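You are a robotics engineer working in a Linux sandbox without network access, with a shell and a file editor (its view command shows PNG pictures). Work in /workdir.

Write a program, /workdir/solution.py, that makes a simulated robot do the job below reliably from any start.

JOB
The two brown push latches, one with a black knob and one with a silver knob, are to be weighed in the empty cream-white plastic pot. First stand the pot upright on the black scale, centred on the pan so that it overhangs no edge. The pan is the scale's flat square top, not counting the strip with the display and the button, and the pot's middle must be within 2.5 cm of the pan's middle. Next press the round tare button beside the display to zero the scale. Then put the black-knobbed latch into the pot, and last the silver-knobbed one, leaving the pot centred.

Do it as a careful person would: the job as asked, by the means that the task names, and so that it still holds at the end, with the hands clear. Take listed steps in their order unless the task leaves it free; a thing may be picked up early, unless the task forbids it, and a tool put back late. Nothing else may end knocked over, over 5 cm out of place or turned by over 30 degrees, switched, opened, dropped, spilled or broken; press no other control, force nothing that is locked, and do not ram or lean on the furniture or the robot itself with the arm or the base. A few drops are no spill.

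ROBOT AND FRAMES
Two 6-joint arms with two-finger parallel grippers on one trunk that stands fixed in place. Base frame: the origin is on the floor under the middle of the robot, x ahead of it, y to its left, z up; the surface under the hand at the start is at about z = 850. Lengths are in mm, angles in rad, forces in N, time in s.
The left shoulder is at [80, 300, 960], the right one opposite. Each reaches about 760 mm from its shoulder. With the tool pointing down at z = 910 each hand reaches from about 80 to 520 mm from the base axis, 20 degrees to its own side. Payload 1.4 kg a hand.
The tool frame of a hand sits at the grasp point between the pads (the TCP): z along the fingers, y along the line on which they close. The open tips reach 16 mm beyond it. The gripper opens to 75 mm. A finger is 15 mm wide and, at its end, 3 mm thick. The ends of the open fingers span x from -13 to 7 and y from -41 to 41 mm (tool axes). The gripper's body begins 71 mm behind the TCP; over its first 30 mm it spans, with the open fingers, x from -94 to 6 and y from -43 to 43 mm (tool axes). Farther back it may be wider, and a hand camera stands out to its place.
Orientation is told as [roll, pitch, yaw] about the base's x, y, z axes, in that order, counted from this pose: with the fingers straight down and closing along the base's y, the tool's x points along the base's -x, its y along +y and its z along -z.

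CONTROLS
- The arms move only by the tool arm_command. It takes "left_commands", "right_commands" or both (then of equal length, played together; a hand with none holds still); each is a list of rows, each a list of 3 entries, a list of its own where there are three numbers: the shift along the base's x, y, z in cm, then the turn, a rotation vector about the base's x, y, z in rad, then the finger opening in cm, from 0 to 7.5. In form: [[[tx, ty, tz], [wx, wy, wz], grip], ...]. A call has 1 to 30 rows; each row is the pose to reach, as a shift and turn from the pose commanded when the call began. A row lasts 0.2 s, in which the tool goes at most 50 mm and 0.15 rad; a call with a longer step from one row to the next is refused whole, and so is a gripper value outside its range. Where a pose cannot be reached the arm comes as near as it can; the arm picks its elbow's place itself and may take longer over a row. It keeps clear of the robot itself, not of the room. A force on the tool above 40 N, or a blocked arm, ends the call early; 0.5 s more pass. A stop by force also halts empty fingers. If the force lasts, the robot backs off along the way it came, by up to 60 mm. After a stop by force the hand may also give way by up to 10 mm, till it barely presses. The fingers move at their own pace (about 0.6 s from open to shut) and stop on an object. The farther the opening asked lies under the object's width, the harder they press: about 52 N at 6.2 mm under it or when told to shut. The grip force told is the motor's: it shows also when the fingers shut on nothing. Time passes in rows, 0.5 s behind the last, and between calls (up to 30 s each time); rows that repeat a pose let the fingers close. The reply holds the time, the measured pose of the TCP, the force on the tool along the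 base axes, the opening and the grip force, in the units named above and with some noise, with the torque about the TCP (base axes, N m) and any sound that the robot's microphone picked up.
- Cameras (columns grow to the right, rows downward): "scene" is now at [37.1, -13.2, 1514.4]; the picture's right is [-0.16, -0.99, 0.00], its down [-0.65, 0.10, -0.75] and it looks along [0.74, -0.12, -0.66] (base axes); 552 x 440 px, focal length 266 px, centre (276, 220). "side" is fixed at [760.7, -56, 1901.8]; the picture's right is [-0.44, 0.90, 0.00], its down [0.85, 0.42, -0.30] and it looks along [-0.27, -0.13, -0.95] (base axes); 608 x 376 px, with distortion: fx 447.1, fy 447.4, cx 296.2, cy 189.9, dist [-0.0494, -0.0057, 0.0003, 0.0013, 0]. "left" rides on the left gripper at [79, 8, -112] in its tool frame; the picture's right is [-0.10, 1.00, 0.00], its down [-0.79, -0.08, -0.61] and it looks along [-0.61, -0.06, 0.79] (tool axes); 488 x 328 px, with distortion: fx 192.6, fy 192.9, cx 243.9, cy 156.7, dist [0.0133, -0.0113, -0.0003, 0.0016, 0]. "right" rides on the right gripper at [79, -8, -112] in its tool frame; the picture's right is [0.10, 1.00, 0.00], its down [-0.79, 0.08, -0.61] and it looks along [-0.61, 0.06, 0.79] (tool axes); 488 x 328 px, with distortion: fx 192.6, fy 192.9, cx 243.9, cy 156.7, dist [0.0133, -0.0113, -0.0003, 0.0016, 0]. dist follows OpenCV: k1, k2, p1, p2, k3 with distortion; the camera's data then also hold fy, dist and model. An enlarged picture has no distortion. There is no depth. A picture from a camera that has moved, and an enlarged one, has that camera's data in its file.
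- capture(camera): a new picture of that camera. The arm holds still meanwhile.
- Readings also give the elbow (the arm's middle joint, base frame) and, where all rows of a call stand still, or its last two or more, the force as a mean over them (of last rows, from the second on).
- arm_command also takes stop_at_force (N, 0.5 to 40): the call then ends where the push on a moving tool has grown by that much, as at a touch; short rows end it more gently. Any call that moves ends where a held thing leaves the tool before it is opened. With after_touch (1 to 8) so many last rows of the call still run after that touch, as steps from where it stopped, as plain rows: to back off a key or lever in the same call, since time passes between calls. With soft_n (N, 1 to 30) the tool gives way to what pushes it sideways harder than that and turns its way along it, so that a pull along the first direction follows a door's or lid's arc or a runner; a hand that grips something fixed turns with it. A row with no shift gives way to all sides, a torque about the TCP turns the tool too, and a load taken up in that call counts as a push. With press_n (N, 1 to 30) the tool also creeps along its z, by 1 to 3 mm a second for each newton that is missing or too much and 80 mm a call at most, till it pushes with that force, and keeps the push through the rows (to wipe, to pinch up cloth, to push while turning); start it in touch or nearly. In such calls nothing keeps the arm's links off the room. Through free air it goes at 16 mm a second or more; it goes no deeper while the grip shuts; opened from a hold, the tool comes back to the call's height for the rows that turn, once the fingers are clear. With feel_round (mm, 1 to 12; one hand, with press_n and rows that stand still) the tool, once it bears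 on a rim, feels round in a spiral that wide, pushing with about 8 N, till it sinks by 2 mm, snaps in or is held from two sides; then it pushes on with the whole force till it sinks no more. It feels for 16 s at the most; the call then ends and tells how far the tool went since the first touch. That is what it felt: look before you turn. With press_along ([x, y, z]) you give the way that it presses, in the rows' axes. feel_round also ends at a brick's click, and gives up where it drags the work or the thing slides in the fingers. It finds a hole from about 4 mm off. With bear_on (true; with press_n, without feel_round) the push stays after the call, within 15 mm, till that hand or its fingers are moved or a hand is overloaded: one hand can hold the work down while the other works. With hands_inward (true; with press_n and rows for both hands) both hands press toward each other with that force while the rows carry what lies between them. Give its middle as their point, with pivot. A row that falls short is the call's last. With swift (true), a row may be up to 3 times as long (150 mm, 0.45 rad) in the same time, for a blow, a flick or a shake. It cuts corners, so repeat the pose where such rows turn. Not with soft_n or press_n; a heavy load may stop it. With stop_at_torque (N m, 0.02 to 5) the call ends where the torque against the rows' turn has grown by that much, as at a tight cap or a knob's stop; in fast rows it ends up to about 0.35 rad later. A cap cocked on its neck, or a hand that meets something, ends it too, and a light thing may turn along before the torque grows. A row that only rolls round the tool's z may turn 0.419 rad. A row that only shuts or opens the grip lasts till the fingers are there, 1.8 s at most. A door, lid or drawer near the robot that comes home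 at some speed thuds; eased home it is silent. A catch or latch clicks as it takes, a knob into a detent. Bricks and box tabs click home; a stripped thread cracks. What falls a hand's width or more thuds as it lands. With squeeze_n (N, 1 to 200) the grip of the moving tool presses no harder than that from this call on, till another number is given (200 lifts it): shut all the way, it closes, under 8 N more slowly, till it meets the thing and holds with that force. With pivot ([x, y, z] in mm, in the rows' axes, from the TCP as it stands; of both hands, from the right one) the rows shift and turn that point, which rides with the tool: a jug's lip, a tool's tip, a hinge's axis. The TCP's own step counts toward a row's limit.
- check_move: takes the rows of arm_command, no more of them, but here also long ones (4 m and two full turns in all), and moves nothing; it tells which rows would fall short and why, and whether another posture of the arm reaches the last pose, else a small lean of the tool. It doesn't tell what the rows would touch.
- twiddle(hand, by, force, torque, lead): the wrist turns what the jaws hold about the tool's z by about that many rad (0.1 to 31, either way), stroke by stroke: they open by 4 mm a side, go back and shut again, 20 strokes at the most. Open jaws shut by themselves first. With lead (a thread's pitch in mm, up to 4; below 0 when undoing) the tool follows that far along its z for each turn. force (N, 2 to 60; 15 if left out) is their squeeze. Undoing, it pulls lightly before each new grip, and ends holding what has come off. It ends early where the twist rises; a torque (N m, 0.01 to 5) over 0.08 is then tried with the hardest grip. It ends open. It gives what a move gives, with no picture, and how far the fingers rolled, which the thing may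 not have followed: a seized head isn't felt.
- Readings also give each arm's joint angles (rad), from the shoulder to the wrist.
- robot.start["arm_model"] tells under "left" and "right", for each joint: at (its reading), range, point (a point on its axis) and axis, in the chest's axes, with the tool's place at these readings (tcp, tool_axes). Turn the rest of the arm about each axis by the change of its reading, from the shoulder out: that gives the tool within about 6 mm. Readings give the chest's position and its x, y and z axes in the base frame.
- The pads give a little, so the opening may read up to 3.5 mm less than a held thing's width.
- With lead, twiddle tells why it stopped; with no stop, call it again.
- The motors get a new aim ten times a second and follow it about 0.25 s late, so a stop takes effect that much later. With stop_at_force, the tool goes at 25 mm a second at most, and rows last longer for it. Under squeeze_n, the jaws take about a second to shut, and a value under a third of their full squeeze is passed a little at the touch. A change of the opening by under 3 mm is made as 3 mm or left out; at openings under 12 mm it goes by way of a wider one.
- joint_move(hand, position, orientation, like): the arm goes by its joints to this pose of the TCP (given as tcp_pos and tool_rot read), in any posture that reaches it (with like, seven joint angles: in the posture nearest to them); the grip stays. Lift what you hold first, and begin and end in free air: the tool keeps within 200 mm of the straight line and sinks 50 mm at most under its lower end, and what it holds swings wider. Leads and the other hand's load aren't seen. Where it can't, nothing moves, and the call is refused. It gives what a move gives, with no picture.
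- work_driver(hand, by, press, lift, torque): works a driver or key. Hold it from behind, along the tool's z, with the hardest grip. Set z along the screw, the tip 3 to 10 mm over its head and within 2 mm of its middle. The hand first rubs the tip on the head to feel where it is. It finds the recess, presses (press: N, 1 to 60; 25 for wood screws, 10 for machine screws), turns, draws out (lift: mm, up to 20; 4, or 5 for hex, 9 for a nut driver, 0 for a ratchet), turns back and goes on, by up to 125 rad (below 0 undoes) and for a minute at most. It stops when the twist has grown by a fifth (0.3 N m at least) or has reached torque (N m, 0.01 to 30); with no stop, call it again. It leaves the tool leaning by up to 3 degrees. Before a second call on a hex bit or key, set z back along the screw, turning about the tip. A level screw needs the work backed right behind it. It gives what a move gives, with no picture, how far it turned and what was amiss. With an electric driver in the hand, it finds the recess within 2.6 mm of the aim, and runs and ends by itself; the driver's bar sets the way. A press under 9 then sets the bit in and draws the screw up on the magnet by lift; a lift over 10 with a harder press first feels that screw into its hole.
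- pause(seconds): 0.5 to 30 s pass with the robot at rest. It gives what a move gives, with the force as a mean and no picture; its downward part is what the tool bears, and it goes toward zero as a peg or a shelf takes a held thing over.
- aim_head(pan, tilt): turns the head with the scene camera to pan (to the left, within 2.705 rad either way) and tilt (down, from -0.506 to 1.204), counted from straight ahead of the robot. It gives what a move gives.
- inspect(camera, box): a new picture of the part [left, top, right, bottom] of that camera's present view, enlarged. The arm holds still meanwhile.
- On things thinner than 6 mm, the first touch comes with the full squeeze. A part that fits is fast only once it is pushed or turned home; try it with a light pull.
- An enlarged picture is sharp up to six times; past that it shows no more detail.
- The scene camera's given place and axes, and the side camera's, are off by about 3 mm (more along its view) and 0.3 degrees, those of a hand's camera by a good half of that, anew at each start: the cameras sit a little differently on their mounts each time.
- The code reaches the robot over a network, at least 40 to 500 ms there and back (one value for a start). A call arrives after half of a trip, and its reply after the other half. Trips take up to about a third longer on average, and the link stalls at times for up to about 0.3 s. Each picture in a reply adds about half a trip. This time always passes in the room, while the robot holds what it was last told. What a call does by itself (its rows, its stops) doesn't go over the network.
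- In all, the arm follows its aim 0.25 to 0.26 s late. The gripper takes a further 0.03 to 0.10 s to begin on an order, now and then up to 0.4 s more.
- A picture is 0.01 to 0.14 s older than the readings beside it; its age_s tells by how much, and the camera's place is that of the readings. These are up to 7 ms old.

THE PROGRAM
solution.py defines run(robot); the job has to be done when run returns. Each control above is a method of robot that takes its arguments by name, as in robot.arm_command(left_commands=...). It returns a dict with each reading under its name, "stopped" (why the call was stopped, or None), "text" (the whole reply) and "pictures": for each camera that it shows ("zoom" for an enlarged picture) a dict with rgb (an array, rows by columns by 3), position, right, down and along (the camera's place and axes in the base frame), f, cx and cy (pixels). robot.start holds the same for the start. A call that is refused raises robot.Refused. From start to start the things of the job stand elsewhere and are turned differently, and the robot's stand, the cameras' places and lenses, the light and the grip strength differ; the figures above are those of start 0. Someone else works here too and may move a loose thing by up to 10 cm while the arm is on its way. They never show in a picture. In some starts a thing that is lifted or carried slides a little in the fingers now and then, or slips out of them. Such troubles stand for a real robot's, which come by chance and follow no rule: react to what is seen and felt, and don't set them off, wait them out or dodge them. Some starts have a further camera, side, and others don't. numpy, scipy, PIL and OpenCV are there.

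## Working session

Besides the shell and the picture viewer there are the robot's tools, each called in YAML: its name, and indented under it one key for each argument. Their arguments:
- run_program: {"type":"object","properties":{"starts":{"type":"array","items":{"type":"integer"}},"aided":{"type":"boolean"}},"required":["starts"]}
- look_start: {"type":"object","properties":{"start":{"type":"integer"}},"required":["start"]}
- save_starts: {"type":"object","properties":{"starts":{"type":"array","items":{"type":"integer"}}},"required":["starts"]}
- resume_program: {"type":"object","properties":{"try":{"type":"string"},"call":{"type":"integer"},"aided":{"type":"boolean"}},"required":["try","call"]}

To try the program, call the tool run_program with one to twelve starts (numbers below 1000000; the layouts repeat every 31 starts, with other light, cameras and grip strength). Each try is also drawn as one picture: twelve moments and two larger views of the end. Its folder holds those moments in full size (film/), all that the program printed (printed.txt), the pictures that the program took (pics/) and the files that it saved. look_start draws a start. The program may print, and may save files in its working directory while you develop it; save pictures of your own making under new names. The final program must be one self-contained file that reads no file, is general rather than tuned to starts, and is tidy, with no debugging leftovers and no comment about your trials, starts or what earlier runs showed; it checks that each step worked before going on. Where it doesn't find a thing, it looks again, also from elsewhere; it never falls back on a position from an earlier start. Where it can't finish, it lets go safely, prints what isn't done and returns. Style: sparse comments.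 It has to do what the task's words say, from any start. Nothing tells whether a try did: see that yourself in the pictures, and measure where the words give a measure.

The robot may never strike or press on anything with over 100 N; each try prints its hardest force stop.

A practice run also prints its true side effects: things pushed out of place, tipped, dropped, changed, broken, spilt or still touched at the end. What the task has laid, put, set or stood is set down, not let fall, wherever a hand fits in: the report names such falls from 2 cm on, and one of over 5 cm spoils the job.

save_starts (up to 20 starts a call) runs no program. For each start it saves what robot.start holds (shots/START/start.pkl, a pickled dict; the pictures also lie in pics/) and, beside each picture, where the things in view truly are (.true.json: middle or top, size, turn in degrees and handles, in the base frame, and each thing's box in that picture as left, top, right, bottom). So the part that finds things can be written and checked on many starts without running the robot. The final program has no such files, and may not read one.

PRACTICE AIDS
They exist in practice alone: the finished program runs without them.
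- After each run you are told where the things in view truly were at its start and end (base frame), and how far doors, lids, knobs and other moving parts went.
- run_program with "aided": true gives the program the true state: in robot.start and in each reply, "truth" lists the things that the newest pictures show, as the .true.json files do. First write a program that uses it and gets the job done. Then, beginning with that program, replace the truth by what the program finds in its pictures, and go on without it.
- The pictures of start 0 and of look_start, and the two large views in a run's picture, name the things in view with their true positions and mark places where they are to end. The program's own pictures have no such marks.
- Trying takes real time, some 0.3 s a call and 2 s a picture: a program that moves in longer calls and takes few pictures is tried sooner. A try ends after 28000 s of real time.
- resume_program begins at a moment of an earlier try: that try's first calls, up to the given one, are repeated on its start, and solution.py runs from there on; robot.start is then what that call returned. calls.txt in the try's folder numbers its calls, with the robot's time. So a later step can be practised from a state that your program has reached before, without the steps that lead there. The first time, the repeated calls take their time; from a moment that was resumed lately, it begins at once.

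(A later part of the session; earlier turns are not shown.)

```bash
cd /workdir && cat src/p4_job.py; cat build.py; cat rep.py
```

```text
# ---------------------------------------------------------------- planning

def box_gap(points, half):
    beyond = np.abs(points) - half
    return norm(np.maximum(beyond, 0)) + np.minimum(beyond.max(-1), 0)


def floor_at(scale, place):
    return PAN_Z if box_gap(scale.inverse()(place)[:2], SCALE_HALF) < 0 else BENCH_Z


class Room(namedtuple('Room', 'scale pot latches clutter')):
    """What one survey has found. Latches are listed by the knob's colour."""

    def clearance(self, points, wary=True):
        """How far each point is from the nearest thing; wary also counts things of unknown height."""
        gaps = [points[..., 2] - BENCH_Z, box_gap(self.scale.inverse()(points) - 10 * Z, [*SCALE_HALF, 10])]
        gaps += [box_gap(latch.inverse()(points) - 7.5 * Z, [31, 17, 15]) for latch in self.latches.values()]
        if self.pot:
            local = self.pot.inverse()(points)
            gaps.append(box_gap(np.stack([norm(local[..., :2]), local[..., 2] - POT_H / 2], -1), [POT_R, POT_H / 2]))
        if wary:
            gaps.append(np.maximum(lookup(self.clutter, Bench.pixel(points)), points[..., 2] - BENCH_Z - CLUTTER_H))
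        return np.min(gaps, 0)

    def without(self, name):
        return self._replace(pot=None if name == 'pot' else self.pot,
                             latches={key: pose for key, pose in self.latches.items() if key != name})

    def pot_offset(self):
        """How far the pot is from the pan's middle; infinite if it does not stand on the pan."""
        standing = self.pot.R[2, 2] > 0.995 and self.pot.p[2] > PAN_Z - 6
        return norm((self.pot.p - self.scale(PAN))[:2]) if standing else np.inf

    def crowding(self, poses, points, ground=0.0):
        """The cost of holding these points of the hand at each pose; nearness to the ground is free."""
        points = np.array([pose(points) for pose in poses])
        points[..., 2] = np.maximum(points[..., 2], ground + 14)
        known, wary = (self.clearance(points, wary).min(1) for wary in (False, True))
        return np.where(known > 2, 0.5 * np.maximum(12 - known, 0) + 0.2 * np.maximum(12 - wary, 0), np.inf)


def cheapest(plans, trouble, doubt=0):
    """The plan of least cost; doubt blurs the costs, so that a failed plan is not tried for ever."""
    chance = np.random.default_rng(doubt)
    best = min(plans, key=lambda plan: plan[0] + max(doubt - 1, 0) * chance.random(), default=[np.inf])
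    if best[0] == np.inf:
        raise Setback(trouble)
    DBG('plan cost', best[0])
    return best[1:]


def pot_grip(pitch, side):
    """The tool's pose in the pot's frame, with the wall between the fingers."""
    R = tool_axes(0, pitch)
    rim = (finger_points(0) @ R[2]).min() + np.interp(pitch, (0.8, 1.3), (22, 14))
    return Pose([2 - PAD @ R[0], side * (POT_R + POT_INNER_R) / 2, POT_H - rim], R)


def best_heading(arm, room, pot, grip):
    """The cost of holding the pot at this pose, and the pose turned about its axis as suits the arm."""
    leaning = Pose(pot.p, turn(np.cross(Z, pot.R[:, 2])))
    frames = [leaning @ Pose(R=turn(Z * (arm.heading(pot.p) + off))) for off in np.arange(-1.2, 1.21, 0.15)]
    poses = [frame @ grip for frame in frames]
    cost = (arm.chain.strain(poses) + 0.5 * arm.chain.strain([pose.shifted(Z * 40) for pose in poses])
            + room.without('pot').crowding(poses, hand_points(45, 6)))
    return cost.min(), frames[cost.argmin()]


def plan_pot_move(arms, room, goal, doubt):
    """The arm, its grip and the pot's frames before and after taking it to the goal."""
    plans = []
    for arm, pitch, side in itertools.product(arms, np.radians(np.arange(5, 76, 10)), (1, -1)):
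        grip = pot_grip(pitch, side)
        cost, frame = best_heading(arm, room, room.pot, grip)
        if cost < np.inf:
            further_cost, end = best_heading(arm, room, goal, grip)
            plans.append((cost + further_cost + 3 * (pitch - 0.45) ** 2, arm, grip, frame, end))
    return cheapest(plans, 'no hand reaches both the pot and the pan', doubt)


def plan_press(arms, room, doubt):
    """The arm and its pose with a corner of the shut fingers on the button."""
    button, plans = room.scale(BUTTON), []
    options = lattice((-0.4, -0.2, 0, 0.2, 0.4), np.radians(np.arange(10, 61, 5)), (-0.3, 0, 0.3))
    for arm in arms:
        poses = [Pose(button, tool_axes(arm.heading(button) + off, pitch, roll)) @ Pose(-PRESSING_CORNER)
                 for off, pitch, roll in options]
        pressed = [pose.shifted(-Z * PRESS_DEPTH) for pose in poses]
        cost = (arm.chain.strain(poses) + arm.chain.strain([pose.shifted(Z * 40) for pose in poses])
                + room.crowding(pressed, finger_points(0), PAN_Z) + room.crowding(pressed, HOUSING)
                + 2 * (options[:, 1] - 0.5) ** 2 + 3 * options[:, 2] ** 2)
        plans += [(c, arm, pose) for c, pose in zip(cost, poses)]
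    return cheapest(plans, 'no hand reaches the button', doubt)


def latch_grips(latch, floor):
    """Ways to take the latch as it lies: the tool's pose, the width held and the risk."""
    holds = [(Y, x * X, 2 * BODY_HALF[1], floor, abs(x) / 40) for x in (-21, -10, 10, 21)]
    holds += [(Z, 19 * X, 2 * BODY_HALF[2], floor, 0.5), (Z, KNOB * (1, 1, 0.5), 30, floor, 0.8)]
    if latch.R[2, 2] > 0.95:
        holds += [(axis, KNOB, 2 * KNOB_R, floor + 2 * BODY_HALF[2], 2.5) for axis in circle(1, 0, 24)[:12]]
        # A skew grip turns the latch as it shuts, but reaches farther.
        holds += [(turn(Z * skew) @ Y, x * X, 2 * BODY_HALF[1], floor, 2 + 5 * abs(skew))
                  for x in (-21, 21) for skew in (-0.4, -0.2, 0.2, 0.4)]
    grips = []
    for (axis, centre, width, ground, risk), sign in itertools.product(holds, (1, -1)):
        across = sign * latch.R @ axis
        if abs(across[2]) > 0.55:
            continue
        down = across * across[2] - Z
        level = np.column_stack([np.cross(across, down) / norm(down), across, down / norm(down)])
        for pitch in np.radians([-25, -15, -5, 5, 15, 25, 35, 42, 47, 50, 53, 56]):
            R = level @ turn(-Y * pitch)
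            place = latch(centre) - R @ PAD
            tips, housing = (place[2] + (points @ R[2]).min() for points in (finger_points(width + 10, 9), HOUSING))
            rise = max(ground + TIP_CLEARANCE - tips, floor + 6 - housing, -3)
            if rise < 8:
                grips.append((Pose(place + Z * rise, R), width, risk + max(rise, 0) / 5))
    return grips


def way_into_pot(R, held, width, floor):
    """The tool's poses from the pot's foot, over the rim and as deep as it gets, and the cost of letting go there."""
    latch, hand = held(LATCH_POINTS) @ R.T, finger_points(width + RELEASE_WIDENING) @ R.T
    hand = hand[hand[:, 2].argsort()]
    flat = np.float32(np.r_[latch, hand][:, :2])
    fits, too_many = 0, len(hand)
    while too_many - fits > 1:
        count = (fits + too_many) // 2
        if cv2.minEnclosingCircle(flat[:len(latch) + count])[1] < POT_INNER_R - WALL_CLEARANCE:
            fits = count
        else:
            too_many = count
    deep = max(POT_H + 2 - hand[fits, 2], floor - latch[:, 2].min())
    high = POT_H + 12 - min(latch[:, 2].min(), hand[0, 2])
    poses = []
    for z, inside in ((high, 0), (deep, np.searchsorted(hand[:, 2], POT_H + 2 - deep))):
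        middle = cv2.minEnclosingCircle(flat[:len(latch) + inside])[0]
        poses.append(Pose([-middle[0], -middle[1], z], R))
    fall = deep - floor + (latch[:, 2].min() + (R @ held.p)[2] - BODY_HALF[2]) / 2
    on_end = max(abs(R[2] @ held.R[:, 0]) - 0.75, 0)
    return *poses, fall / 6 + max(fall - 30, 0) / 3 + 16 * on_end


def pot_approaches(arm, room):
    """The hand's axes that reach into the pot, with their rough cost."""
    offs = (-0.4, -0.2, 0, 0.2, 0.4)
    axes = [tool_axes(arm.heading(room.pot.p) + off, pitch, roll) for pitch, roll, off
            in lattice(np.radians(np.arange(10, 81, 5)), (-0.8, -0.4, 0, 0.4, 0.8), offs)]
    deep, high = ([Pose(room.pot.p + Z * z - 8 * R[:, 2], R) for R in axes] for z in (80, 135))
    cost = arm.chain.strain(deep) + 0.3 * arm.chain.strain(high) + room.crowding(deep, HOUSING)
    return [(row.min(), axes[k * len(offs) + row.argmin()])
            for k, row in enumerate(cost.reshape(-1, len(offs))) if row.min() < np.inf]


def plan_release(arm, room, held, width, floor):
    """The hand's axes for setting the held latch down in the pot."""
    ways = [way_into_pot(R, held, width, floor) for _, R in pot_approaches(arm, room)]
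    if not ways:
        raise Setback('the pot is out of reach')
    high, deep = ([way[k].shifted(room.pot.p) for way in ways] for k in (0, 1))
    cost = arm.chain.strain(deep) + 0.3 * arm.chain.strain(high) + room.crowding(deep, HOUSING)
    return cheapest([(c + way[2], way[0].R) for c, way in zip(cost, ways)], 'the pot is out of reach')[0]


def plan_latch_move(arms, room, colour, floor, doubt):
    """The arm, its grip in the latch's frame and the width held, for setting the latch down in the pot."""
    latch, plans = room.latches[colour], []
    ground = floor_at(room.scale, latch.p)
    grips = latch_grips(latch, ground)
    if not grips:
        raise Setback(f'the {colour}-knobbed latch cannot be gripped as it lies')
    poses, widths, risks = zip(*grips)
    crowding = room.without(colour).crowding(poses, hand_points(54, 6), ground)
    for arm in arms:
        costs = arm.chain.strain(poses) + risks + crowding
        usable = [k for k in costs.argsort()[:70] if costs[k] < np.inf]
        approaches = sorted(pot_approaches(arm, room), key=lambda approach: approach[0])[:30] if usable else []
        for k in usable:
            grip = latch.inverse() @ poses[k]
            release = [cost + way_into_pot(R, grip.inverse(), widths[k], floor)[2] for cost, R in approaches]
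            plans.append((costs[k] + min(release, default=np.inf), arm, grip, widths[k]))
    return cheapest(plans, f'no hand reaches both the {colour}-knobbed latch and the pot', doubt)


# ---------------------------------------------------------------- looking for the things

def spot_scale(bench, close_up, last):
    """The scale; at first sight also its height, as its apparent size tells it."""
    for guess in [last] * bool(last) + bench.scale_guesses():
        view = close_up(guess.p + 20 * Z, 0.4)
        pose, met = fit_edges(view, scale_edges, guess, [10, 10, 0 if last else 8, 0, 0, 0.1], (8, 5, 3, 2, 1.5))
        DBG('scale', view, scale_edges, pose, met)
        if met > 0.58 and not last:
            return facing_right_way(view, pose)
        if met > 0.58 and norm(pose.p - last.p) < 160:
            return pose if pose.R[:, 0] @ last.R[:, 0] > 0 else pose @ Pose(R=turn(Z * np.pi))
    return None


def spot_pot(bench, close_up, scale):
    place = bench.pot_guess(PAN_Z)
    if floor_at(scale, place) == BENCH_Z:
        place = bench.pot_guess(BENCH_Z)
    view = close_up(place + 50 * Z, 0.3)
    pose, met = find_pot(view, place, floor_at(scale, place))
    DBG('pot', view, pot_edges, pose, met)
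    return pose if met > 0.68 else None


def spot_latches(bench, close_up, room, colours):
    """The latches outside the pot by their knob's colour; it has to find the first colour."""
    fits = []
    for place in bench.latch_guesses():
        if len(fits) < len(colours) and not covered(bench.views[0], room.pot, POT_SOLID, [place])[0]:
            view = close_up(place, 0.3)
            fit = find_latch(view, place, floor_at(room.scale, place))
            DBG('latch', view, latch_edges, fit.pose, fit.score, fit.knob_light)
            if fit.score > 0.5 and all(norm(fit.pose.p - other.pose.p) > 25 for other in fits):
                fits.append(fit)

    def agreement(colour, fit):
        unmoved = colour in room.latches and norm(room.latches[colour].p - fit.pose.p) < 10
        return 0.3 * unmoved + np.nan_to_num(fit.knob_light - 0.42) * (1 if colour == 'silver' else -1)

    order = max(itertools.permutations(colours, len(fits)), key=lambda order: sum(map(agreement, order, fits)))
    return {colour: fit.pose for colour, fit in zip(order, fits)} if colours[0] in order else None


# ---------------------------------------------------------------- the job

HEAD_AIMS = ((-0.1, 0.9), (0.15, 0.8), (-0.35, 0.8))


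class Job:
    def __init__(self, robot):
        self.robot = robot
        self.arms = [Arm(robot, 'left'), Arm(robot, 'right')]
        self.bench = self.room = self.overview = self.display = None
        self.head_aim, self.head_error, self.setbacks, self.centrings = 0, 0 * X, 0, 0
        self.placed = self.tared = self.pressed = self.clicked = False
        self.to_add, self.carried, self.released = ['black', 'silver'], False, False
        self.refuge = None

    # Looking

    def park(self, arm):
        if norm(arm.pose.p - arm.home.p) > 60:
            arm.withdraw()
            arm.swing(arm.home)

    def zoom(self, place, share):
        """An enlarged view of a place from the head; share is its width over its distance."""
        half = np.array([1, 0.8]) * max(self.overview.f * share, self.overview.size[0] / 6) / 2
        centre = np.clip(self.overview.project(place), half, self.overview.size - half)
        box = np.r_[centre - half, centre + half].astype(int).tolist()
        return self.head_view(self.robot.inspect(camera='scene', box=box)['pictures']['zoom'])

    def head_view(self, picture):
        return View(picture, camera_pose(picture).shifted(self.head_error))

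    def map_bench(self):
        pan, tilt = HEAD_AIMS[self.head_aim % len(HEAD_AIMS)]
        self.robot.aim_head(pan=pan, tilt=tilt)
        self.overview = self.head_view(self.robot.capture(camera='scene')['pictures']['scene'])
        self.bench = Bench([self.overview] + [self.zoom(np.array([550, y, BENCH_Z]), 0.68) for y in (330, -330, 0)])

    def search(self, name, spot, *known):
        """Looks for a thing from the head and then, if need be, from the hands."""
        found = spot(self.bench, self.zoom, *known)
        for arm in self.arms[::-1]:
            for y in (-150, 150, -450) if arm.name == 'right' else (100, -200, 400):
                if found is None:
                    arm.swing(arm.lookout(arm.heading(np.array([550, y, 0])), 520))
                    view = arm.look(self.bench)
                    found = spot(Bench([view]), lambda *_: view, *known)
            self.park(arm)
        if found is None:
            self.head_aim += 1
            raise Unseen(f'the {name} was not found')
        return found

    def survey(self):
        """Maps the bench with the hands out of the way, finds the scale and the pot, and reads the display."""
        for arm in self.arms:
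            self.park(arm)
        self.map_bench()
        scale = self.search('scale', spot_scale, self.room and self.room.scale)
        if self.room is None:
            along = self.overview.pose.R[:, 2]
            shift = along * (BENCH_Z - scale.p[2]) / along[2]
            self.head_error, scale = self.head_error + shift, scale.shifted(shift)
            self.map_bench()
        pot = self.search('pot', spot_pot, scale)
        self.room = Room(scale, pot, self.room.latches if self.room else {}, None)
        view = self.zoom(scale(DISPLAY), 0.2)
        before, self.display = self.display, display_ink(view, scale)
        DBG('display', view, self.display, None if before is None or self.display is None else ink_change(before, self.display))
        return None if before is None or self.display is None else ink_change(before, self.display) > 0.4

    def find_the_rest(self, changed):
        """Finds the latches that are still to go in; one that is gone while the weight has changed is in."""
        latches = {}
        while self.to_add and not latches:
            try:
                latches = self.search(self.to_add[0] + '-knobbed latch', spot_latches, self.room, self.to_add)
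            except Unseen:
                if not (self.carried and (changed or self.released)):
                    raise
                self.count_latch()
        solids = [self.room.scale(SCALE_TOP), self.room.pot(POT_SOLID), *(p(LATCH_POINTS) for p in latches.values())]
        self.room = self.room._replace(latches=latches, clutter=self.bench.clutter(solids))
        self.carried = self.released = False

    def count_latch(self):
        self.to_add.pop(0)
        self.carried = self.released = False

    def watch(self, view, shape, pose):
        """Where the thing is in a hand's picture; if it is in sight, it has to be about where it is expected."""
        if view.within(view.project(pose(shape.edges(view, pose)[:, :3]))).sum() < 20:
            DBG('unseen ' + shape.name)
            return pose
        shifts = lattice(2.5 * outward(6), 2.5 * outward(6), 3.5 * outward(2 if shape is POT else 0))
        found, met = track(view, shape, [pose], shifts, shape.freedom)
        DBG('watch ' + shape.name, view, shape.edges, found, met, pose.step_to(found))
        if met < 0.45 * 0.9 ** min(self.setbacks, 3):
            raise Setback(f'the {shape.name} is not where it was expected')
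        return found

    # Handling

    def approach(self, arm, goal, opening):
        """Lets the hand find its true pose high over the bench, then brings it to the goal."""
        arm.grip = opening
        distance = norm((goal.p - arm.chain.points[0])[:2])
        wanted = max(len(arm.chain.fixes), 1) + 1
        for off, short in ((0, 0), (0.25, 70), (-0.25, 0), (0.5, 0), (-0.5, 70)):
            if len(arm.chain.fixes) < wanted:
                arm.swing(arm.lookout(arm.heading(goal.p) + off, min(distance, 520) - short))
                arm.look(self.bench)
        arm.travel(goal, self.room)

    def take(self, arm, shape, pose, grip, width, opening):
        """Closes in on a thing under the eye of the hand's camera and grips it."""
        self.approach(arm, (pose @ grip).shifted(Z * 60), opening)
        pose = self.watch(arm.look(self.bench), shape, pose)
        arm.go((pose @ grip).shifted(Z * 28))
        for _ in range(2):
            pose = self.watch(arm.look(self.bench), shape, pose)
            arm.lower(pose @ grip)
        DBG('at grip', (pose @ grip).inverse()(arm.pose.p))
        arm.set_grip(0, squeeze_n=40)
        if not (arm.holding and -6 < arm.opening - width < 9):
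            arm.let_go(opening)
            raise Setback(f'the fingers missed the {shape.name}')
        held = arm.pose.inverse() @ Pose(pose.p, (arm.pose @ grip.inverse()).R)
        arm.load = held(shape.points)
        self.refuge = arm.pose, pose(shape.points)[:, 2].min()
        return held

    def check_hold(self, arm, view, shape, held):
        """How the thing sits in the fingers now; the pot has to be held by more than their tips."""
        if not arm.holding:
            raise Setback(f'the {shape.name} has slipped out')
        in_hand = copy.copy(view)
        in_hand.pose = arm.mount
        found, met = find_hold(in_hand, shape, held, arm.opening)
        DBG('held ' + shape.name, view, shape.edges, arm.pose @ found, met, held.step_to(found))
        held = found if met > 0.5 else held
        arm.load = held(shape.points)
        view.hide(arm.pose(arm.load))
        if shape is POT:
            depth = POT_H - held.inverse()(finger_points(0))[:, 2].min()
            DBG('pot depth', depth, 'tilt', np.degrees(np.arccos((arm.pose @ held).R[2, 2])))
            if depth < 7 or arm.opening < 2:
                raise Setback('the pot has slid down in the fingers')
        return held

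    def recover(self):
        """Puts down what a hand still holds, and takes the hands out of the way."""
        self.setbacks += 1
        for arm in self.arms:
            try:
                if len(arm.load):
                    arm.set_grip(0)
                if len(arm.load) and arm.holding:
                    pose, floor = self.refuge
                    if norm((pose.p - arm.pose.p)[:2]) > 15:
                        room = self.room.without('pot' if len(arm.load) == len(POT_SOLID) else self.to_add[0])
                        if room.pot:
                            arm.withdraw()
                        arm.travel(arm.resting(pose, floor + 20), room, level=True)
                    arm.lower(arm.resting(pose, floor - 1))
            except Setback as reason:
                print(f'While putting down: {reason}')
            try:
                if len(arm.load):
                    arm.let_go(20)
                self.park(arm)
            except Setback as reason:
                print(f'While clearing the hands: {reason}')

    # The steps

    def centre_pot(self):
        """Carries the pot to the pan's middle, or slides it there if it stands on the pan already."""
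        room, middle = self.room, self.room.scale(PAN)
        arm, grip, pot, goal = plan_pot_move(self.arms, room, Pose(middle), self.setbacks)
        DBG('pot plan', arm.name, pot @ grip)
        held = self.take(arm, POT, pot, grip, POT_R - POT_INNER_R, 45)
        if room.pot_offset() < np.inf:
            goal, heights = Pose(middle, pot.R), (0, -1.5)
        else:
            heights = (10, -1.5)
            arm.rise(arm.resting(arm.pose, max(PAN_Z, self.refuge[1]) + 18))
            held = self.check_hold(arm, arm.look(self.bench), POT, held)
            arm.travel(arm.resting(goal @ held.inverse(), PAN_Z + 20), room.without('pot'), level=True)
        for height in heights:
            self.refuge, view = (arm.pose, PAN_Z), arm.look(self.bench)
            held = self.check_hold(arm, view, POT, held)
            self.watch(view, SCALE, room.scale)
            arm.lower(arm.resting(goal @ held.inverse(), PAN_Z + height))
        DBG('set down', (arm.pose @ held).p - middle)
        arm.let_go(24)
        self.centrings += 1

    def tare(self):
        """Presses the button, harder step by step until it clicks."""
        arm, touch = plan_press(self.arms, self.room, self.setbacks)
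        DBG('tare plan', arm.name, touch)
        self.approach(arm, touch.shifted(Z * 45), 0)
        for height in (20, 4):
            view = arm.look(self.bench)
            self.watch(view, SCALE, self.room.scale)
            self.watch(view, POT, self.room.pot)
            arm.lower(touch.shifted(Z * height))
        arm.clicked, self.pressed = False, True
        for _ in range(5):
            if not arm.clicked:
                arm.go(touch.shifted(-Z * PRESS_DEPTH), 3)
                DBG('press', arm.pose.p - touch.p, arm.clicked)
        self.clicked = arm.clicked
        arm.rise(touch.shifted(Z * 35))

    def add_latch(self):
        room, colour = self.room, self.to_add[0]
        floor = POT_FLOOR + (3 if colour == 'black' else 33)
        arm, grip, width = plan_latch_move(self.arms, room, colour, floor, self.setbacks)
        DBG('latch plan', colour, arm.name, room.latches[colour] @ grip, width)
        held = self.take(arm, LATCH, room.latches[colour], grip, width, 54)
        self.carried, pot, width = True, room.pot, arm.opening + 1
        arm.rise(arm.pose.shifted(Z * 25))
        held = self.check_hold(arm, arm.look(self.bench), LATCH, held)
        axes = plan_release(arm, room.without(colour), held, width, floor)
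        high, deep, _ = way_into_pot(axes, held, width, floor)
        DBG('release plan', deep)
        arm.travel(high.shifted(pot.p + Z * 18), room.without(colour))
        for _ in range(2):
            view = arm.look(self.bench)
            held = self.check_hold(arm, view, LATCH, held)
            pot = self.watch(view, POT, pot)
            high, deep, _ = way_into_pot(axes, held, width, floor)
            arm.lower(high.shifted(pot.p))
        try:
            arm.go(high.nudged(high.step_to(deep) / 2).shifted(pot.p), 8)
            arm.lower(deep.shifted(pot.p), stop_at_force=22)
        except Stopped:
            if not arm.holding or arm.pose(arm.load)[:, 2].min() > pot.p[2] + POT_H - 20:
                raise
        DBG('deep', arm.look(self.bench), pot_edges, pot, arm.pose.p - pot.p - deep.p, 'lowest', arm.pose(arm.load)[:, 2].min() - pot.p[2], 'tilt', np.degrees(np.arccos((arm.pose @ held).R[2, 2])), 'mid', (arm.pose @ held).p[2] - pot.p[2])
        self.released = arm.holding
        arm.let_go(RELEASE_WIDENING + 2)
        arm.go(high.shifted(pot.p), 10)

    def advance(self):
        """Looks at the bench, checks the last step and does the next one. Tells whether all is done."""
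        changed = self.survey()
        if self.pressed:
            self.tared, self.pressed = self.clicked or bool(changed), False
        if self.released and changed and self.room.pot_offset() < 30:
            self.count_latch()
        self.find_the_rest(changed)
        self.placed = self.room.pot_offset() < (18 if self.centrings > 3 else 14 if self.tared or self.centrings > 1 else 9)
        DBG('state', self.room.pot_offset(), (self.room.pot.p - self.room.scale(PAN))[:2], 'changed', changed, 'tared', self.tared, self.to_add)
        if not self.placed:
            self.tared &= len(self.to_add) < 2
            self.centre_pot()
        elif not self.tared:
            self.tare()
        elif self.to_add:
            self.add_latch()
        else:
            return True
        self.setbacks = 0
        return False

    def left_to_do(self):
        steps = ['centring the pot on the pan'] * (not self.placed) + ['zeroing the scale'] * (not self.tared)
        return steps + [f'putting in the {colour}-knobbed latch' for colour in self.to_add]


def run(robot):
    job = Job(robot)
    for _ in range(14):
        try:
            if job.advance():
                print('Done: the pot is centred, the scale was zeroed and both latches are in.')
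                return
        except Exception as reason:
            print(f'Setback: {reason}')
            DBG('setback', reason)
            job.recover()
    job.recover()
    print('Not done:', ', '.join(job.left_to_do()) or 'the last check')
import sys,re,ast
parts=['p1_head','p2_vision','p3_arm','p4_job']
src=''.join(open(f'/workdir/src/{p}.py').read() for p in parts)
if 'final' in sys.argv:
    lines=src.split('\n'); drop=set()
    for n in ast.walk(ast.parse(src)):
        if isinstance(n,ast.Expr) and isinstance(n.value,ast.Call) and getattr(n.value.func,'id','')=='DBG': drop|=set(range(n.lineno-1,n.end_lineno))
    src='\n'.join(l for k,l in enumerate(lines) if k not in drop); assert 'DBG' not in src
else:
    for x in sys.argv[1:]: src+=open(x).read()
    src+=open('/workdir/src/dbg.py').read()
ast.parse(src); open('/workdir/solution.py','w').write(src); print(len(src.split('\n')),'lines')
import sys,glob,re
pat=sys.argv[2] if len(sys.argv)>2 else 'state|setback|deep|plan (left|right|black|silver)|set down|stopped'
for d in sorted(glob.glob(f'/workdir/runs/{sys.argv[1]}')):
    print('==',d.split('/')[-1])
    for l in open(d+'/notes.txt'):
        if re.search(pat,l):
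            l=re.sub(r' rot\[[^\]]*\]| ydir \S+|changed |tared ','',l.strip()); l=re.sub(r' +',' ',l).replace("'",'')
            if ' deep ' in l: l=re.sub(r'deep \[[^\]]*\]','deep',l)
            print(l[:140])
```

```bash
cd /workdir && python build.py && rm -rf src_018 && cp -r src src_018 && python -c "
for s in (124,125,126,127,129,131,133,135,144,148,153,154): print(s, s%31, end='; ')"
```

```text
1455 lines
124 0; 125 1; 126 2; 127 3; 129 5; 131 7; 133 9; 135 11; 144 20; 148 24; 153 29; 154 30; 
```

run_program:
  starts: [124,125,126,127,129,131,133,135,144,148,153,154]

```text
start 124: the program ran to its end; ended at 266 s after 158 calls; force stops 0; side effects: none; picture: runs/018_start124/film.png
truly, at the start (base frame, mm): plastic pot middle [594.0, 83.0, 900.0], turned -139.0 degrees; parts scale pan top [538.0, -197.0, 868.0], turned -90.0 degrees; parts scale tare button middle [434.0, -252.0, 869.0], slid to -0.0 (shut 0.0, open 2.0); push latch middle [497.0, -425.0, 865.0], turned -30.0 degrees; push latch middle [670.0, -503.0, 865.0], turned 157.0 degrees; parts scale middle [520.0, -197.0, 859.0], turned -90.0 degrees; charging socket middle [690.0, -347.0, 875.0], turned 0.0 degrees; lining carpet piece middle [602.0, -682.0, 851.0], its own corners [[480.0, -557.0, 854.0], [475.0, -795.0, 851.0], [716.0, -802.0, 852.0], [721.0, -563.0, 851.0]], 100% lying open
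truly, at the end (base frame, mm): plastic pot middle [544.0, -196.0, 918.0], turned -156.0 degrees; parts scale pan top [538.0, -197.0, 868.0], turned -90.0 degrees; parts scale tare button middle [434.0, -252.0, 869.0], slid to -0.0 (shut 0.0, open 2.0); push latch middle [549.0, -198.0, 887.0], turned 24.0 degrees; push latch middle [553.0, -189.0, 916.0], turned -180.0 degrees; van curtain middle [530.0, 749.0, 851.0], its own corners [[367.0, 959.0, 851.0], [367.0, 555.0, 851.0], [685.0, 547.0, 851.0], [684.0, 949.0, 851.0]], 100% lying open
truly, parts that move: parts scale tare button slides from 0 (shut) to 2 (open) mm: -0 at the start, -0 to 2 on the way, -0 at the end
Done: the pot is centred, the scale was zeroed and both latches are in.
calls 158 pics 73 cpu 37

start 125: the program ran to its end; ended at 241 s after 164 calls; force stops 0; side effects: none; picture: runs/018_start125/film.png
truly, at the start (base frame, mm): plastic pot middle [518.0, 294.0, 900.0], turned 58.0 degrees; parts scale pan top [538.0, 49.0, 868.0], turned -90.0 degrees; parts scale tare button middle [434.0, -6.0, 869.0], slid to -0.0 (shut 0.0, open 2.0); push latch middle [432.0, -138.0, 865.0], turned -68.0 degrees; push latch middle [559.0, -164.0, 865.0], turned -96.0 degrees; parts scale middle [520.0, 49.0, 859.0], turned -90.0 degrees; charging socket middle [690.0, -101.0, 875.0], turned 0.0 degrees
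truly, at the end (base frame, mm): plastic pot middle [544.0, 47.0, 918.0], turned 32.0 degrees; parts scale pan top [538.0, 49.0, 868.0], turned -90.0 degrees; parts scale tare button middle [434.0, -6.0, 869.0], slid to -0.0 (shut 0.0, open 2.0); push latch middle [545.0, 59.0, 887.0], turned -174.0 degrees; push latch middle [552.0, 23.0, 889.0], turned 10.0 degrees; van curtain middle [530.0, 699.0, 851.0], its own corners [[367.0, 909.0, 851.0], [367.0, 505.0, 851.0], [685.0, 497.0, 851.0], [684.0, 899.0, 851.0]], 100% lying open
truly, parts that move: parts scale tare button slides from 0 (shut) to 2 (open) mm: -0 at the start, -0 to 2 on the way, -0 at the end
Done: the pot is centred, the scale was zeroed and both latches are in.
calls 164 pics 74 cpu 42

start 126: the program ran to its end; ended at 265 s after 196 calls; force stops 0; side effects: none; picture: runs/018_start126/film.png
truly, at the start (base frame, mm): plastic pot middle [629.0, -21.0, 900.0], turned 33.0 degrees; parts scale pan top [588.0, -190.0, 868.0], turned -90.0 degrees; parts scale tare button middle [484.0, -245.0, 869.0], slid to -0.0 (shut 0.0, open 2.0); push latch middle [440.0, -386.0, 865.0], turned 8.0 degrees; push latch middle [676.0, -508.0, 865.0], turned 124.0 degrees; parts scale middle [570.0, -190.0, 859.0], turned -90.0 degrees; charging socket middle [740.0, -340.0, 875.0], turned 0.0 degrees; van curtain middle [580.0, 649.0, 851.0], its own corners [[417.0, 859.0, 851.0], [417.0, 455.0, 851.0], [735.0, 447.0, 851.0], [734.0, 849.0, 851.0]], 100% lying open
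truly, at the end (base frame, mm): plastic pot middle [600.0, -189.0, 918.0], turned 18.0 degrees; parts scale pan top [588.0, -190.0, 868.0], turned -90.0 degrees; parts scale tare button middle [484.0, -245.0, 869.0], slid to -0.0 (shut 0.0, open 2.0); push latch middle [601.0, -186.0, 887.0], turned 24.0 degrees; push latch middle [612.0, -181.0, 915.0], turned 159.0 degrees; van curtain middle [580.0, 649.0, 851.0], its own corners [[417.0, 859.0, 851.0], [417.0, 455.0, 851.0], [735.0, 447.0, 851.0], [734.0, 849.0, 851.0]], 100% lying open
truly, parts that move: parts scale tare button slides from 0 (shut) to 2 (open) mm: -0 at the start, -0 to 2 on the way, -0 at the end
100 STOP stopped in row 2 (right hand): the held thing left the tool; the commanded pose is now the measured one
Setback: the right arm was stopped: stopped in row 2 (right hand): the held thing left the tool; the commanded pose is now the measured one
Done: the pot is centred, the scale was zeroed and both latches are in.
calls 196 pics 86 cpu 47

start 127: the program ran to its end; ended at 241 s after 163 calls; force stops 0; side effects: none; picture: runs/018_start127/film.png
truly, at the start (base frame, mm): plastic pot middle [591.0, 49.0, 900.0], turned 87.0 degrees; parts scale pan top [588.0, -136.0, 868.0], turned -90.0 degrees; parts scale tare button middle [484.0, -191.0, 869.0], slid to -0.0 (shut 0.0, open 2.0); push latch middle [549.0, -296.0, 865.0], turned -124.0 degrees; push latch middle [603.0, -396.0, 865.0], turned -45.0 degrees; parts scale middle [570.0, -136.0, 859.0], turned -90.0 degrees; charging socket middle [740.0, -286.0, 875.0], turned 0.0 degrees; van curtain middle [580.0, 699.0, 851.0], its own corners [[417.0, 909.0, 851.0], [417.0, 505.0, 851.0],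 [735.0, 497.0, 851.0], [734.0, 899.0, 851.0]], 100% lying open
truly, at the end (base frame, mm): plastic pot middle [591.0, -137.0, 918.0], turned 71.0 degrees; parts scale pan top [588.0, -136.0, 868.0], turned -90.0 degrees; parts scale tare button middle [484.0, -191.0, 869.0], slid to -0.0 (shut 0.0, open 2.0); push latch middle [596.0, -133.0, 887.0], turned 24.0 degrees; push latch middle [595.0, -139.0, 917.0], turned 14.0 degrees
truly, parts that move: parts scale tare button slides from 0 (shut) to 2 (open) mm: -0 at the start, -0 to 2 on the way, -0 at the end
Done: the pot is centred, the scale was zeroed and both latches are in.
calls 163 pics 73 cpu 39

start 129: the program ran to its end; ended at 283 s after 158 calls; force stops 0; side effects: none; picture: runs/018_start129/film.png
truly, at the start (base frame, mm): plastic pot middle [439.0, 170.0, 900.0], turned 31.0 degrees; parts scale pan top [588.0, -104.0, 868.0], turned -90.0 degrees; parts scale tare button middle [484.0, -159.0, 869.0], slid to -0.0 (shut 0.0, open 2.0); push latch middle [427.0, -215.0, 865.0], turned 85.0 degrees; push latch middle [601.0, -383.0, 865.0], turned 130.0 degrees; parts scale middle [570.0, -104.0, 859.0], turned -90.0 degrees; charging socket middle [740.0, -254.0, 875.0], turned 0.0 degrees; van curtain middle [580.0, 699.0, 851.0], its own corners [[417.0, 909.0, 851.0], [417.0, 505.0, 851.0], [735.0, 497.0, 851.0], [734.0, 899.0, 851.0]], 100% lying open
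truly, at the end (base frame, mm): plastic pot middle [594.0, -103.0, 918.0], turned -8.0 degrees; parts scale pan top [588.0, -104.0, 868.0], turned -90.0 degrees; parts scale tare button middle [484.0, -159.0, 869.0], slid to -0.0 (shut 0.0, open 2.0); push latch middle [586.0, -108.0, 887.0], turned -161.0 degrees; push latch middle [601.0, -102.0, 917.0], turned -174.0 degrees
truly, parts that move: parts scale tare button slides from 0 (shut) to 2 (open) mm: -0 at the start, -0 to 1.6 on the way, -0 at the end
Done: the pot is centred, the scale was zeroed and both latches are in.
calls 158 pics 73 cpu 39

start 131: the program ran to its end; ended at 345 s after 219 calls; force stops 0; side effects: none; picture: runs/018_start131/film.png
truly, at the start (base frame, mm): plastic pot middle [474.0, 73.0, 900.0], turned 102.0 degrees; parts scale pan top [588.0, -251.0, 868.0], turned -90.0 degrees; parts scale tare button middle [484.0, -306.0, 869.0], slid to -0.0 (shut 0.0, open 2.0); push latch middle [464.0, -407.0, 865.0], turned -86.0 degrees; push latch middle [706.0, -548.0, 865.0], turned -25.0 degrees; parts scale middle [570.0, -251.0, 859.0], turned -90.0 degrees; charging socket middle [740.0, -401.0, 875.0], turned 0.0 degrees; van curtain middle [580.0, 649.0, 851.0], its own corners [[417.0, 859.0, 851.0], [417.0, 455.0, 851.0], [735.0, 447.0, 851.0], [734.0, 849.0, 851.0]], 100% lying open
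truly, at the end (base frame, mm): plastic pot middle [593.0, -250.0, 918.0], turned 42.0 degrees; parts scale pan top [588.0, -251.0, 868.0], turned -90.0 degrees; parts scale tare button middle [484.0, -306.0, 869.0], slid to -0.0 (shut 0.0, open 2.0); push latch middle [601.0, -255.0, 887.0], turned 169.0 degrees; push latch middle [585.0, -235.0, 909.0], turned 30.0 degrees; van curtain middle [580.0, 649.0, 851.0], its own corners [[417.0, 859.0, 851.0], [417.0, 455.0, 851.0], [735.0, 447.0, 851.0], [734.0, 849.0, 851.0]], 100% lying open
truly, parts that move: parts scale tare button slides from 0 (shut) to 2 (open) mm: -0 at the start, -0 to 2 on the way, -0 at the end
Setback: the latch is not where it was expected
Done: the pot is centred, the scale was zeroed and both latches are in.
calls 219 pics 99 cpu 50

start 133: the program ran to its end; ended at 284 s after 188 calls; force stops 0; side effects: none; picture: runs/018_start133/film.png
truly, at the start (base frame, mm): plastic pot middle [469.0, 242.0, 900.0], turned 48.0 degrees; parts scale pan top [533.0, 0.0, 868.0], turned -90.0 degrees; parts scale tare button middle [429.0, -55.0, 869.0], slid to -0.0 (shut 0.0, open 2.0); push latch middle [452.0, -151.0, 865.0], turned 43.0 degrees; push latch middle [519.0, -264.0, 865.0], turned 73.0 degrees; parts scale middle [515.0, 0.0, 859.0], turned -90.0 degrees; charging socket middle [685.0, -150.0, 875.0], turned 0.0 degrees
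truly, at the end (base frame, mm): plastic pot middle [539.0, 2.0, 918.0], turned 32.0 degrees; parts scale pan top [533.0, 0.0, 868.0], turned -90.0 degrees; parts scale tare button middle [429.0, -55.0, 869.0], slid to -0.0 (shut 0.0, open 2.0); push latch middle [543.0, 6.0, 887.0], turned 22.0 degrees; push latch middle [543.0, 9.0, 917.0], turned 32.0 degrees
truly, parts that move: parts scale tare button slides from 0 (shut) to 2 (open) mm: -0 at the start, -0 to 2 on the way, -0 at the end
137 STOP stopped in row 5 (right hand): the held thing left the tool; the commanded pose is now the measured one
Setback: the right arm was stopped: stopped in row 5 (right hand): the held thing left the tool; the commanded pose is now the measured one
Done: the pot is centred, the scale was zeroed and both latches are in.
calls 188 pics 86 cpu 45

start 135: the program ran to its end; ended at 260 s after 159 calls; force stops 0; side effects: none; picture: runs/018_start135/film.png
truly, at the start (base frame, mm): plastic pot middle [464.0, 104.0, 900.0], turned -49.0 degrees; parts scale pan top [546.0, -100.0, 868.0], turned -90.0 degrees; parts scale tare button middle [442.0, -155.0, 869.0], slid to -0.0 (shut 0.0, open 2.0); push latch middle [486.0, -266.0, 865.0], turned -143.0 degrees; push latch middle [674.0, -410.0, 865.0], turned -136.0 degrees; parts scale middle [528.0, -100.0, 859.0], turned -90.0 degrees; charging socket middle [698.0, -250.0, 875.0], turned 0.0 degrees; van curtain middle [630.0, 649.0, 851.0], its own corners [[467.0, 859.0, 851.0], [467.0, 455.0, 851.0], [785.0, 447.0, 851.0], [784.0, 849.0, 851.0]], 100% lying open
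truly, at the end (base frame, mm): plastic pot middle [553.0, -101.0, 918.0], turned -74.0 degrees; parts scale pan top [546.0, -100.0, 868.0], turned -90.0 degrees; parts scale tare button middle [442.0, -155.0, 869.0], slid to -0.0 (shut 0.0, open 2.0); push latch middle [550.0, -93.0, 887.0], turned -170.0 degrees; push latch middle [561.0, -103.0, 917.0], turned -113.0 degrees
truly, parts that move: parts scale tare button slides from 0 (shut) to 2 (open) mm: -0 at the start, -0 to 2 on the way, -0 at the end
Done: the pot is centred, the scale was zeroed and both latches are in.
calls 159 pics 74 cpu 37

start 144: the program ran to its end; ended at 250 s after 173 calls; force stops 0; side effects: none; picture: runs/018_start144/film.png
truly, at the start (base frame, mm): plastic pot middle [472.0, 284.0, 900.0], turned -87.0 degrees; parts scale pan top [588.0, 8.0, 868.0], turned -90.0 degrees; parts scale tare button middle [484.0, -47.0, 869.0], slid to -0.0 (shut 0.0, open 2.0); push latch middle [418.0, -175.0, 865.0], turned -51.0 degrees; push latch middle [736.0, -229.0, 865.0], turned 151.0 degrees; parts scale middle [570.0, 8.0, 859.0], turned -90.0 degrees; charging socket middle [740.0, -142.0, 875.0], turned 0.0 degrees; van curtain middle [580.0, 599.0, 851.0], its own corners [[417.0, 809.0, 851.0], [417.0, 405.0, 851.0], [735.0, 397.0, 851.0], [734.0, 799.0, 851.0]], 100% lying open
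truly, at the end (base frame, mm): plastic pot middle [591.0, 4.0, 918.0], turned -123.0 degrees; parts scale pan top [588.0, 8.0, 868.0], turned -90.0 degrees; parts scale tare button middle [484.0, -47.0, 869.0], slid to -0.0 (shut 0.0, open 2.0); push latch middle [600.0, 0.0, 887.0], turned 161.0 degrees; push latch middle [583.0, 20.0, 910.0], turned -146.0 degrees; van curtain middle [580.0, 599.0, 851.0], its own corners [[417.0, 809.0, 851.0], [417.0, 405.0, 851.0], [735.0, 397.0, 851.0], [734.0, 799.0, 851.0]], 100% lying open
truly, parts that move: parts scale tare button slides from 0 (shut) to 2 (open) mm: -0 at the start, -0 to 2 on the way, -0 at the end
Setback: the pot is not where it was expected
Done: the pot is centred, the scale was zeroed and both latches are in.
calls 173 pics 85 cpu 42

start 148: the program ran to its end; ended at 242 s after 157 calls; force stops 0; side effects: none; picture: runs/018_start148/film.png
truly, at the start (base frame, mm): plastic pot middle [447.0, 165.0, 900.0], turned 67.0 degrees; parts scale pan top [588.0, -102.0, 868.0], turned -90.0 degrees; parts scale tare button middle [484.0, -157.0, 869.0], slid to -0.0 (shut 0.0, open 2.0); push latch middle [504.0, -333.0, 865.0], turned -123.0 degrees; push latch middle [659.0, -435.0, 865.0], turned -170.0 degrees; parts scale middle [570.0, -102.0, 859.0], turned -90.0 degrees; charging socket middle [740.0, -252.0, 875.0], turned 0.0 degrees; van curtain middle [580.0, 699.0, 851.0], its own corners [[417.0, 909.0, 851.0], [417.0, 505.0, 851.0], [735.0, 497.0, 851.0], [734.0, 899.0, 851.0]], 100% lying open
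truly, at the end (base frame, mm): plastic pot middle [597.0, -100.0, 918.0], turned 43.0 degrees; parts scale pan top [588.0, -102.0, 868.0], turned -90.0 degrees; parts scale tare button middle [484.0, -157.0, 869.0], slid to -0.0 (shut 0.0, open 2.0); push latch middle [594.0, -86.0, 887.0], turned -169.0 degrees; push latch middle [604.0, -121.0, 889.0], turned -168.0 degrees
truly, parts that move: parts scale tare button slides from 0 (shut) to 2 (open) mm: -0 at the start, -0 to 2 on the way, -0 at the end
Done: the pot is centred, the scale was zeroed and both latches are in.
calls 157 pics 73 cpu 38

start 153: the program ran to its end; ended at 304 s after 197 calls; force stops 0; side effects: none; picture: runs/018_start153/film.png
truly, at the start (base frame, mm): plastic pot middle [502.0, 271.0, 900.0], turned -89.0 degrees; parts scale pan top [688.0, 45.0, 868.0], turned -90.0 degrees; parts scale tare button middle [584.0, -10.0, 869.0], slid to -0.0 (shut 0.0, open 2.0); push latch middle [521.0, -85.0, 865.0], turned -39.0 degrees; push latch middle [666.0, -280.0, 865.0], turned 15.0 degrees; lining carpet piece middle [752.0, -532.0, 851.0], its own corners [[630.0, -407.0, 854.0], [625.0, -645.0, 851.0], [866.0, -652.0, 852.0], [871.0, -413.0, 851.0]], 100% lying open; parts scale middle [670.0, 45.0, 859.0], turned -90.0 degrees
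truly, at the end (base frame, mm): plastic pot middle [680.0, 37.0, 918.0], turned -100.0 degrees; parts scale pan top [688.0, 45.0, 868.0], turned -90.0 degrees; parts scale tare button middle [584.0, -10.0, 869.0], slid to -0.0 (shut 0.0, open 2.0); push latch middle [674.0, 23.0, 888.0], turned -15.0 degrees; push latch middle [692.0, 54.0, 906.0], turned 62.0 degrees; arch pattern middle [0.0, -746.0, 1373.0], turned 180.0 degrees
truly, parts that move: parts scale tare button slides from 0 (shut) to 2 (open) mm: -0 at the start, -0 to 1.1 on the way, -0 at the end
Setback: the pot is not where it was expected
Done: the pot is centred, the scale was zeroed and both latches are in.
calls 197 pics 91 cpu 51

start 154: the program ran to its end; ended at 321 s after 174 calls; force stops 0; side effects: none; picture: runs/018_start154/film.png
truly, at the start (base frame, mm): plastic pot middle [556.0, 259.0, 900.0], turned -78.0 degrees; parts scale pan top [688.0, -38.0, 868.0], turned -90.0 degrees; parts scale tare button middle [584.0, -93.0, 869.0], slid to -0.0 (shut 0.0, open 2.0); push latch middle [485.0, -187.0, 865.0], turned -96.0 degrees; push latch middle [663.0, -326.0, 865.0], turned 12.0 degrees; parts scale middle [670.0, -38.0, 859.0], turned -90.0 degrees; van curtain middle [680.0, 599.0, 851.0], its own corners [[517.0, 809.0, 851.0], [517.0, 405.0, 851.0], [835.0, 397.0, 851.0], [834.0, 799.0, 851.0]], 100% lying open
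truly, at the end (base frame, mm): plastic pot middle [690.0, -32.0, 918.0], turned -88.0 degrees; parts scale pan top [688.0, -38.0, 868.0], turned -90.0 degrees; parts scale tare button middle [584.0, -93.0, 869.0], slid to -0.0 (shut 0.0, open 2.0); push latch middle [679.0, -23.0, 888.0], turned 29.0 degrees; push latch middle [705.0, -50.0, 889.0], turned 38.0 degrees
truly, parts that move: parts scale tare button slides from 0 (shut) to 2 (open) mm: -0 at the start, -0 to 2 on the way, -0 at the end
Done: the pot is centred, the scale was zeroed and both latches are in.
calls 174 pics 74 cpu 32
```

```bash
cd /workdir && python rep.py '018_*' 'state|setback|deep'
```

```text
== 018_start124
19 state inf [ 56.4 279. ] None False [black, silver]
60 state 2.74 [ 2.7 -0.6] True False [black, silver]
84 state 2.75 [ 2.7 -0.6] True True [black, silver]
110 deep [-1.1 -0.3 -2.5] lowest 34.32 tilt 29.22 mid 54.97
122 state 5.35 [5.3 1. ] True True [silver]
147 deep [-0.2 0.5 -0.6] lowest 49.47 tilt 21.91 mid 67.31
158 state 5.91 [5.8 1.3] True True []
== 018_start125
19 state inf [-19.9 245.5] None False [black, silver]
57 state 4.20 [ 2.9 -3.1] True False [black, silver]
85 state 4.15 [ 2.8 -3.1] True True [black, silver]
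112 deep [ 0.5 -0.6 -3. ] lowest 22.33 tilt 57.82 mid 58.67
124 state 7.22 [ 7.2 -0.4] True True [silver]
153 deep [ 0.2 -0.1 0.8] lowest 38.84 tilt 45.61 mid 65.26
164 state 6.73 [ 6.2 -2.7] True True []
== 018_start126
19 state inf [ 41.1 169.1] None False [black, silver]
60 state 4.04 [4. 0.5] True False [black, silver]
84 state 4.05 [4. 0.5] True True [black, silver]
100 setback the right arm was stopped: stopped in row 2 (right hand): the held thing left the tool; the commanded pose is now the measured o
115 state 4.05 [4. 0.5] False True [black, silver]
145 deep [-0.1 -0.9 -2.4] lowest 26.57 tilt 43.47 mid 52.10
157 state 11.89 [11.9 0.6] True True [silver]
185 deep [-0.9 -0.3 -1. ] lowest 39.00 tilt 9.86 mid 51.85
196 state 12.57 [12.5 0.8] True True []
== 018_start127
19 state inf [ 3. 185.2] None False [black, silver]
62 state 3.50 [3.5 0. ] True False [black, silver]
87 state 3.53 [3.5 0. ] True True [black, silver]
114 deep [-0.7 -0.6 -4.9] lowest 20.42 tilt 53.01 mid 48.78
126 state 3.51 [ 3.1 -1.6] True True [silver]
152 deep [0. 0.5 0.2] lowest 58.40 tilt 5.74 mid 68.84
163 state 3.75 [ 3.5 -1.5] True True []
== 018_start129
19 state inf [-150.3 273.1] None False [black, silver]
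58 state 0.39 [-0.2 -0.3] True False [black, silver]
82 state 0.39 [-0.2 -0.3] True True [black, silver]
108 deep [-0. 0.5 -4.4] lowest 18.91 tilt 45.69 mid 50.91
120 state 5.57 [5.5 0.8] True True [silver]
147 deep [ 1.1 -1.3 -2.6] lowest 36.84 tilt 7.22 mid 48.09
158 state 5.71 [5.6 0.9] True True []
== 018_start131
19 state inf [-113.4 323.5] None False [black, silver]
59 state 18.28 [17.2 -6.3] True False [black, silver]
88 state 1.33 [-0.6 1.2] False False [black, silver]
113 state 1.34 [-0.6 1.2] True True [black, silver]
118 setback the latch is not where it was expected
130 state 1.34 [-0.6 1.2] False True [black, silver]
167 deep [-0.5 -0.2 -1.8] lowest 17.38 tilt 51.30 mid 51.39
179 state 5.94 [5.9 0.4] True True [silver]
208 deep [-0.7 0.3 0.5] lowest 47.84 tilt 22.28 mid 67.08
219 state 5.24 [5.1 1. ] True True []
== 018_start133
19 state inf [-63.2 244.3] None False [black, silver]
59 state 2.66 [2.6 0.3] True False [black, silver]
87 state 2.66 [2.6 0.3] True True [black, silver]
111 deep [ 0.5 0.5 -1.6] lowest 39.53 tilt 28.52 mid 60.17
123 state 6.09 [5.7 2.2] True True [silver]
137 setback the right arm was stopped: stopped in row 5 (right hand): the held thing left the tool; the commanded pose is now the measured o
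150 state 6.11 [5.7 2.2] False True [silver]
177 deep [-0. 0.9 -0.8] lowest 37.85 tilt 39.48 mid 62.33
188 state 7.05 [6.6 2.6] True True []
== 018_start135
19 state inf [-80.4 204.6] None False [black, silver]
60 state 1.78 [ 0.4 -1.7] True False [black, silver]
85 state 1.78 [ 0.4 -1.7] True True [black, silver]
109 deep [ 0.1 -0.1 0.6] lowest 33.02 tilt 39.27 mid 61.77
121 state 6.75 [ 6.6 -1.6] True True [silver]
148 deep [-0.1 -1. -4.1] lowest 33.80 tilt 7.71 mid 45.39
159 state 7.43 [ 7.3 -1.1] True True []
== 018_start144
19 state inf [-116.1 277.8] None False [black, silver]
25 setback the pot is not where it was expected
36 state inf [-52.4 302.2] False False [black, silver]
71 state 4.18 [ 1.8 -3.8] True False [black, silver]
97 state 4.18 [ 1.8 -3.8] True True [black, silver]
124 deep [-0. -0.9 -2.3] lowest 23.96 tilt 62.08 mid 61.58
136 state 8.13 [ 7.2 -3.8] True True [silver]
162 deep [ 1.4 -0.7 0.9] lowest 58.56 tilt 7.75 mid 70.04
173 state 5.64 [ 3.8 -4.2] True True []
== 018_start148
19 state inf [-139.8 267.5] None False [black, silver]
57 state 3.49 [ 3.3 -1.1] True False [black, silver]
82 state 3.49 [ 3.3 -1.1] True True [black, silver]
109 deep [-0.4 0.2 -0.7] lowest 23.24 tilt 50.13 mid 56.87
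121 state 9.07 [9. 0.6] True True [silver]
146 deep [ 0. 0.2 -0.6] lowest 48.86 tilt 9.27 mid 60.91
157 state 9.77 [9.6 1.6] True True []
== 018_start153
20 state inf [-186.5 226.4] None False [black, silver]
32 setback the pot is not where it was expected
45 state inf [-107.8 176.3] False False [black, silver]
83 state 1.54 [ 0.8 -1.3] True False [black, silver]
111 state 1.51 [ 0.8 -1.3] True True [black, silver]
143 deep [-0.9 1. -3. ] lowest 52.96 tilt 79.44 mid 92.91
157 state 10.95 [-7.8 -7.7] True True [silver]
184 deep [ 0.2 -0.2 -0.6] lowest 60.76 tilt 30.90 mid 81.95
197 state 11.12 [-8. -7.8] True True []
== 018_start154
19 state inf [-132.7 297.6] None False [black, silver]
64 state 8.33 [7.4 3.8] True False [black, silver]
93 state 8.46 [7.6 3.8] True True [black, silver]
122 deep [ -0.6 -0.1 -12.5] lowest 17.75 tilt 70.53 mid 57.00
134 state 8.03 [5.4 5.9] True True [silver]
161 deep [1.1 0.6 1.4] lowest 63.21 tilt 16.63 mid 78.91
174 state 6.96 [2.8 6.4] True True []
```

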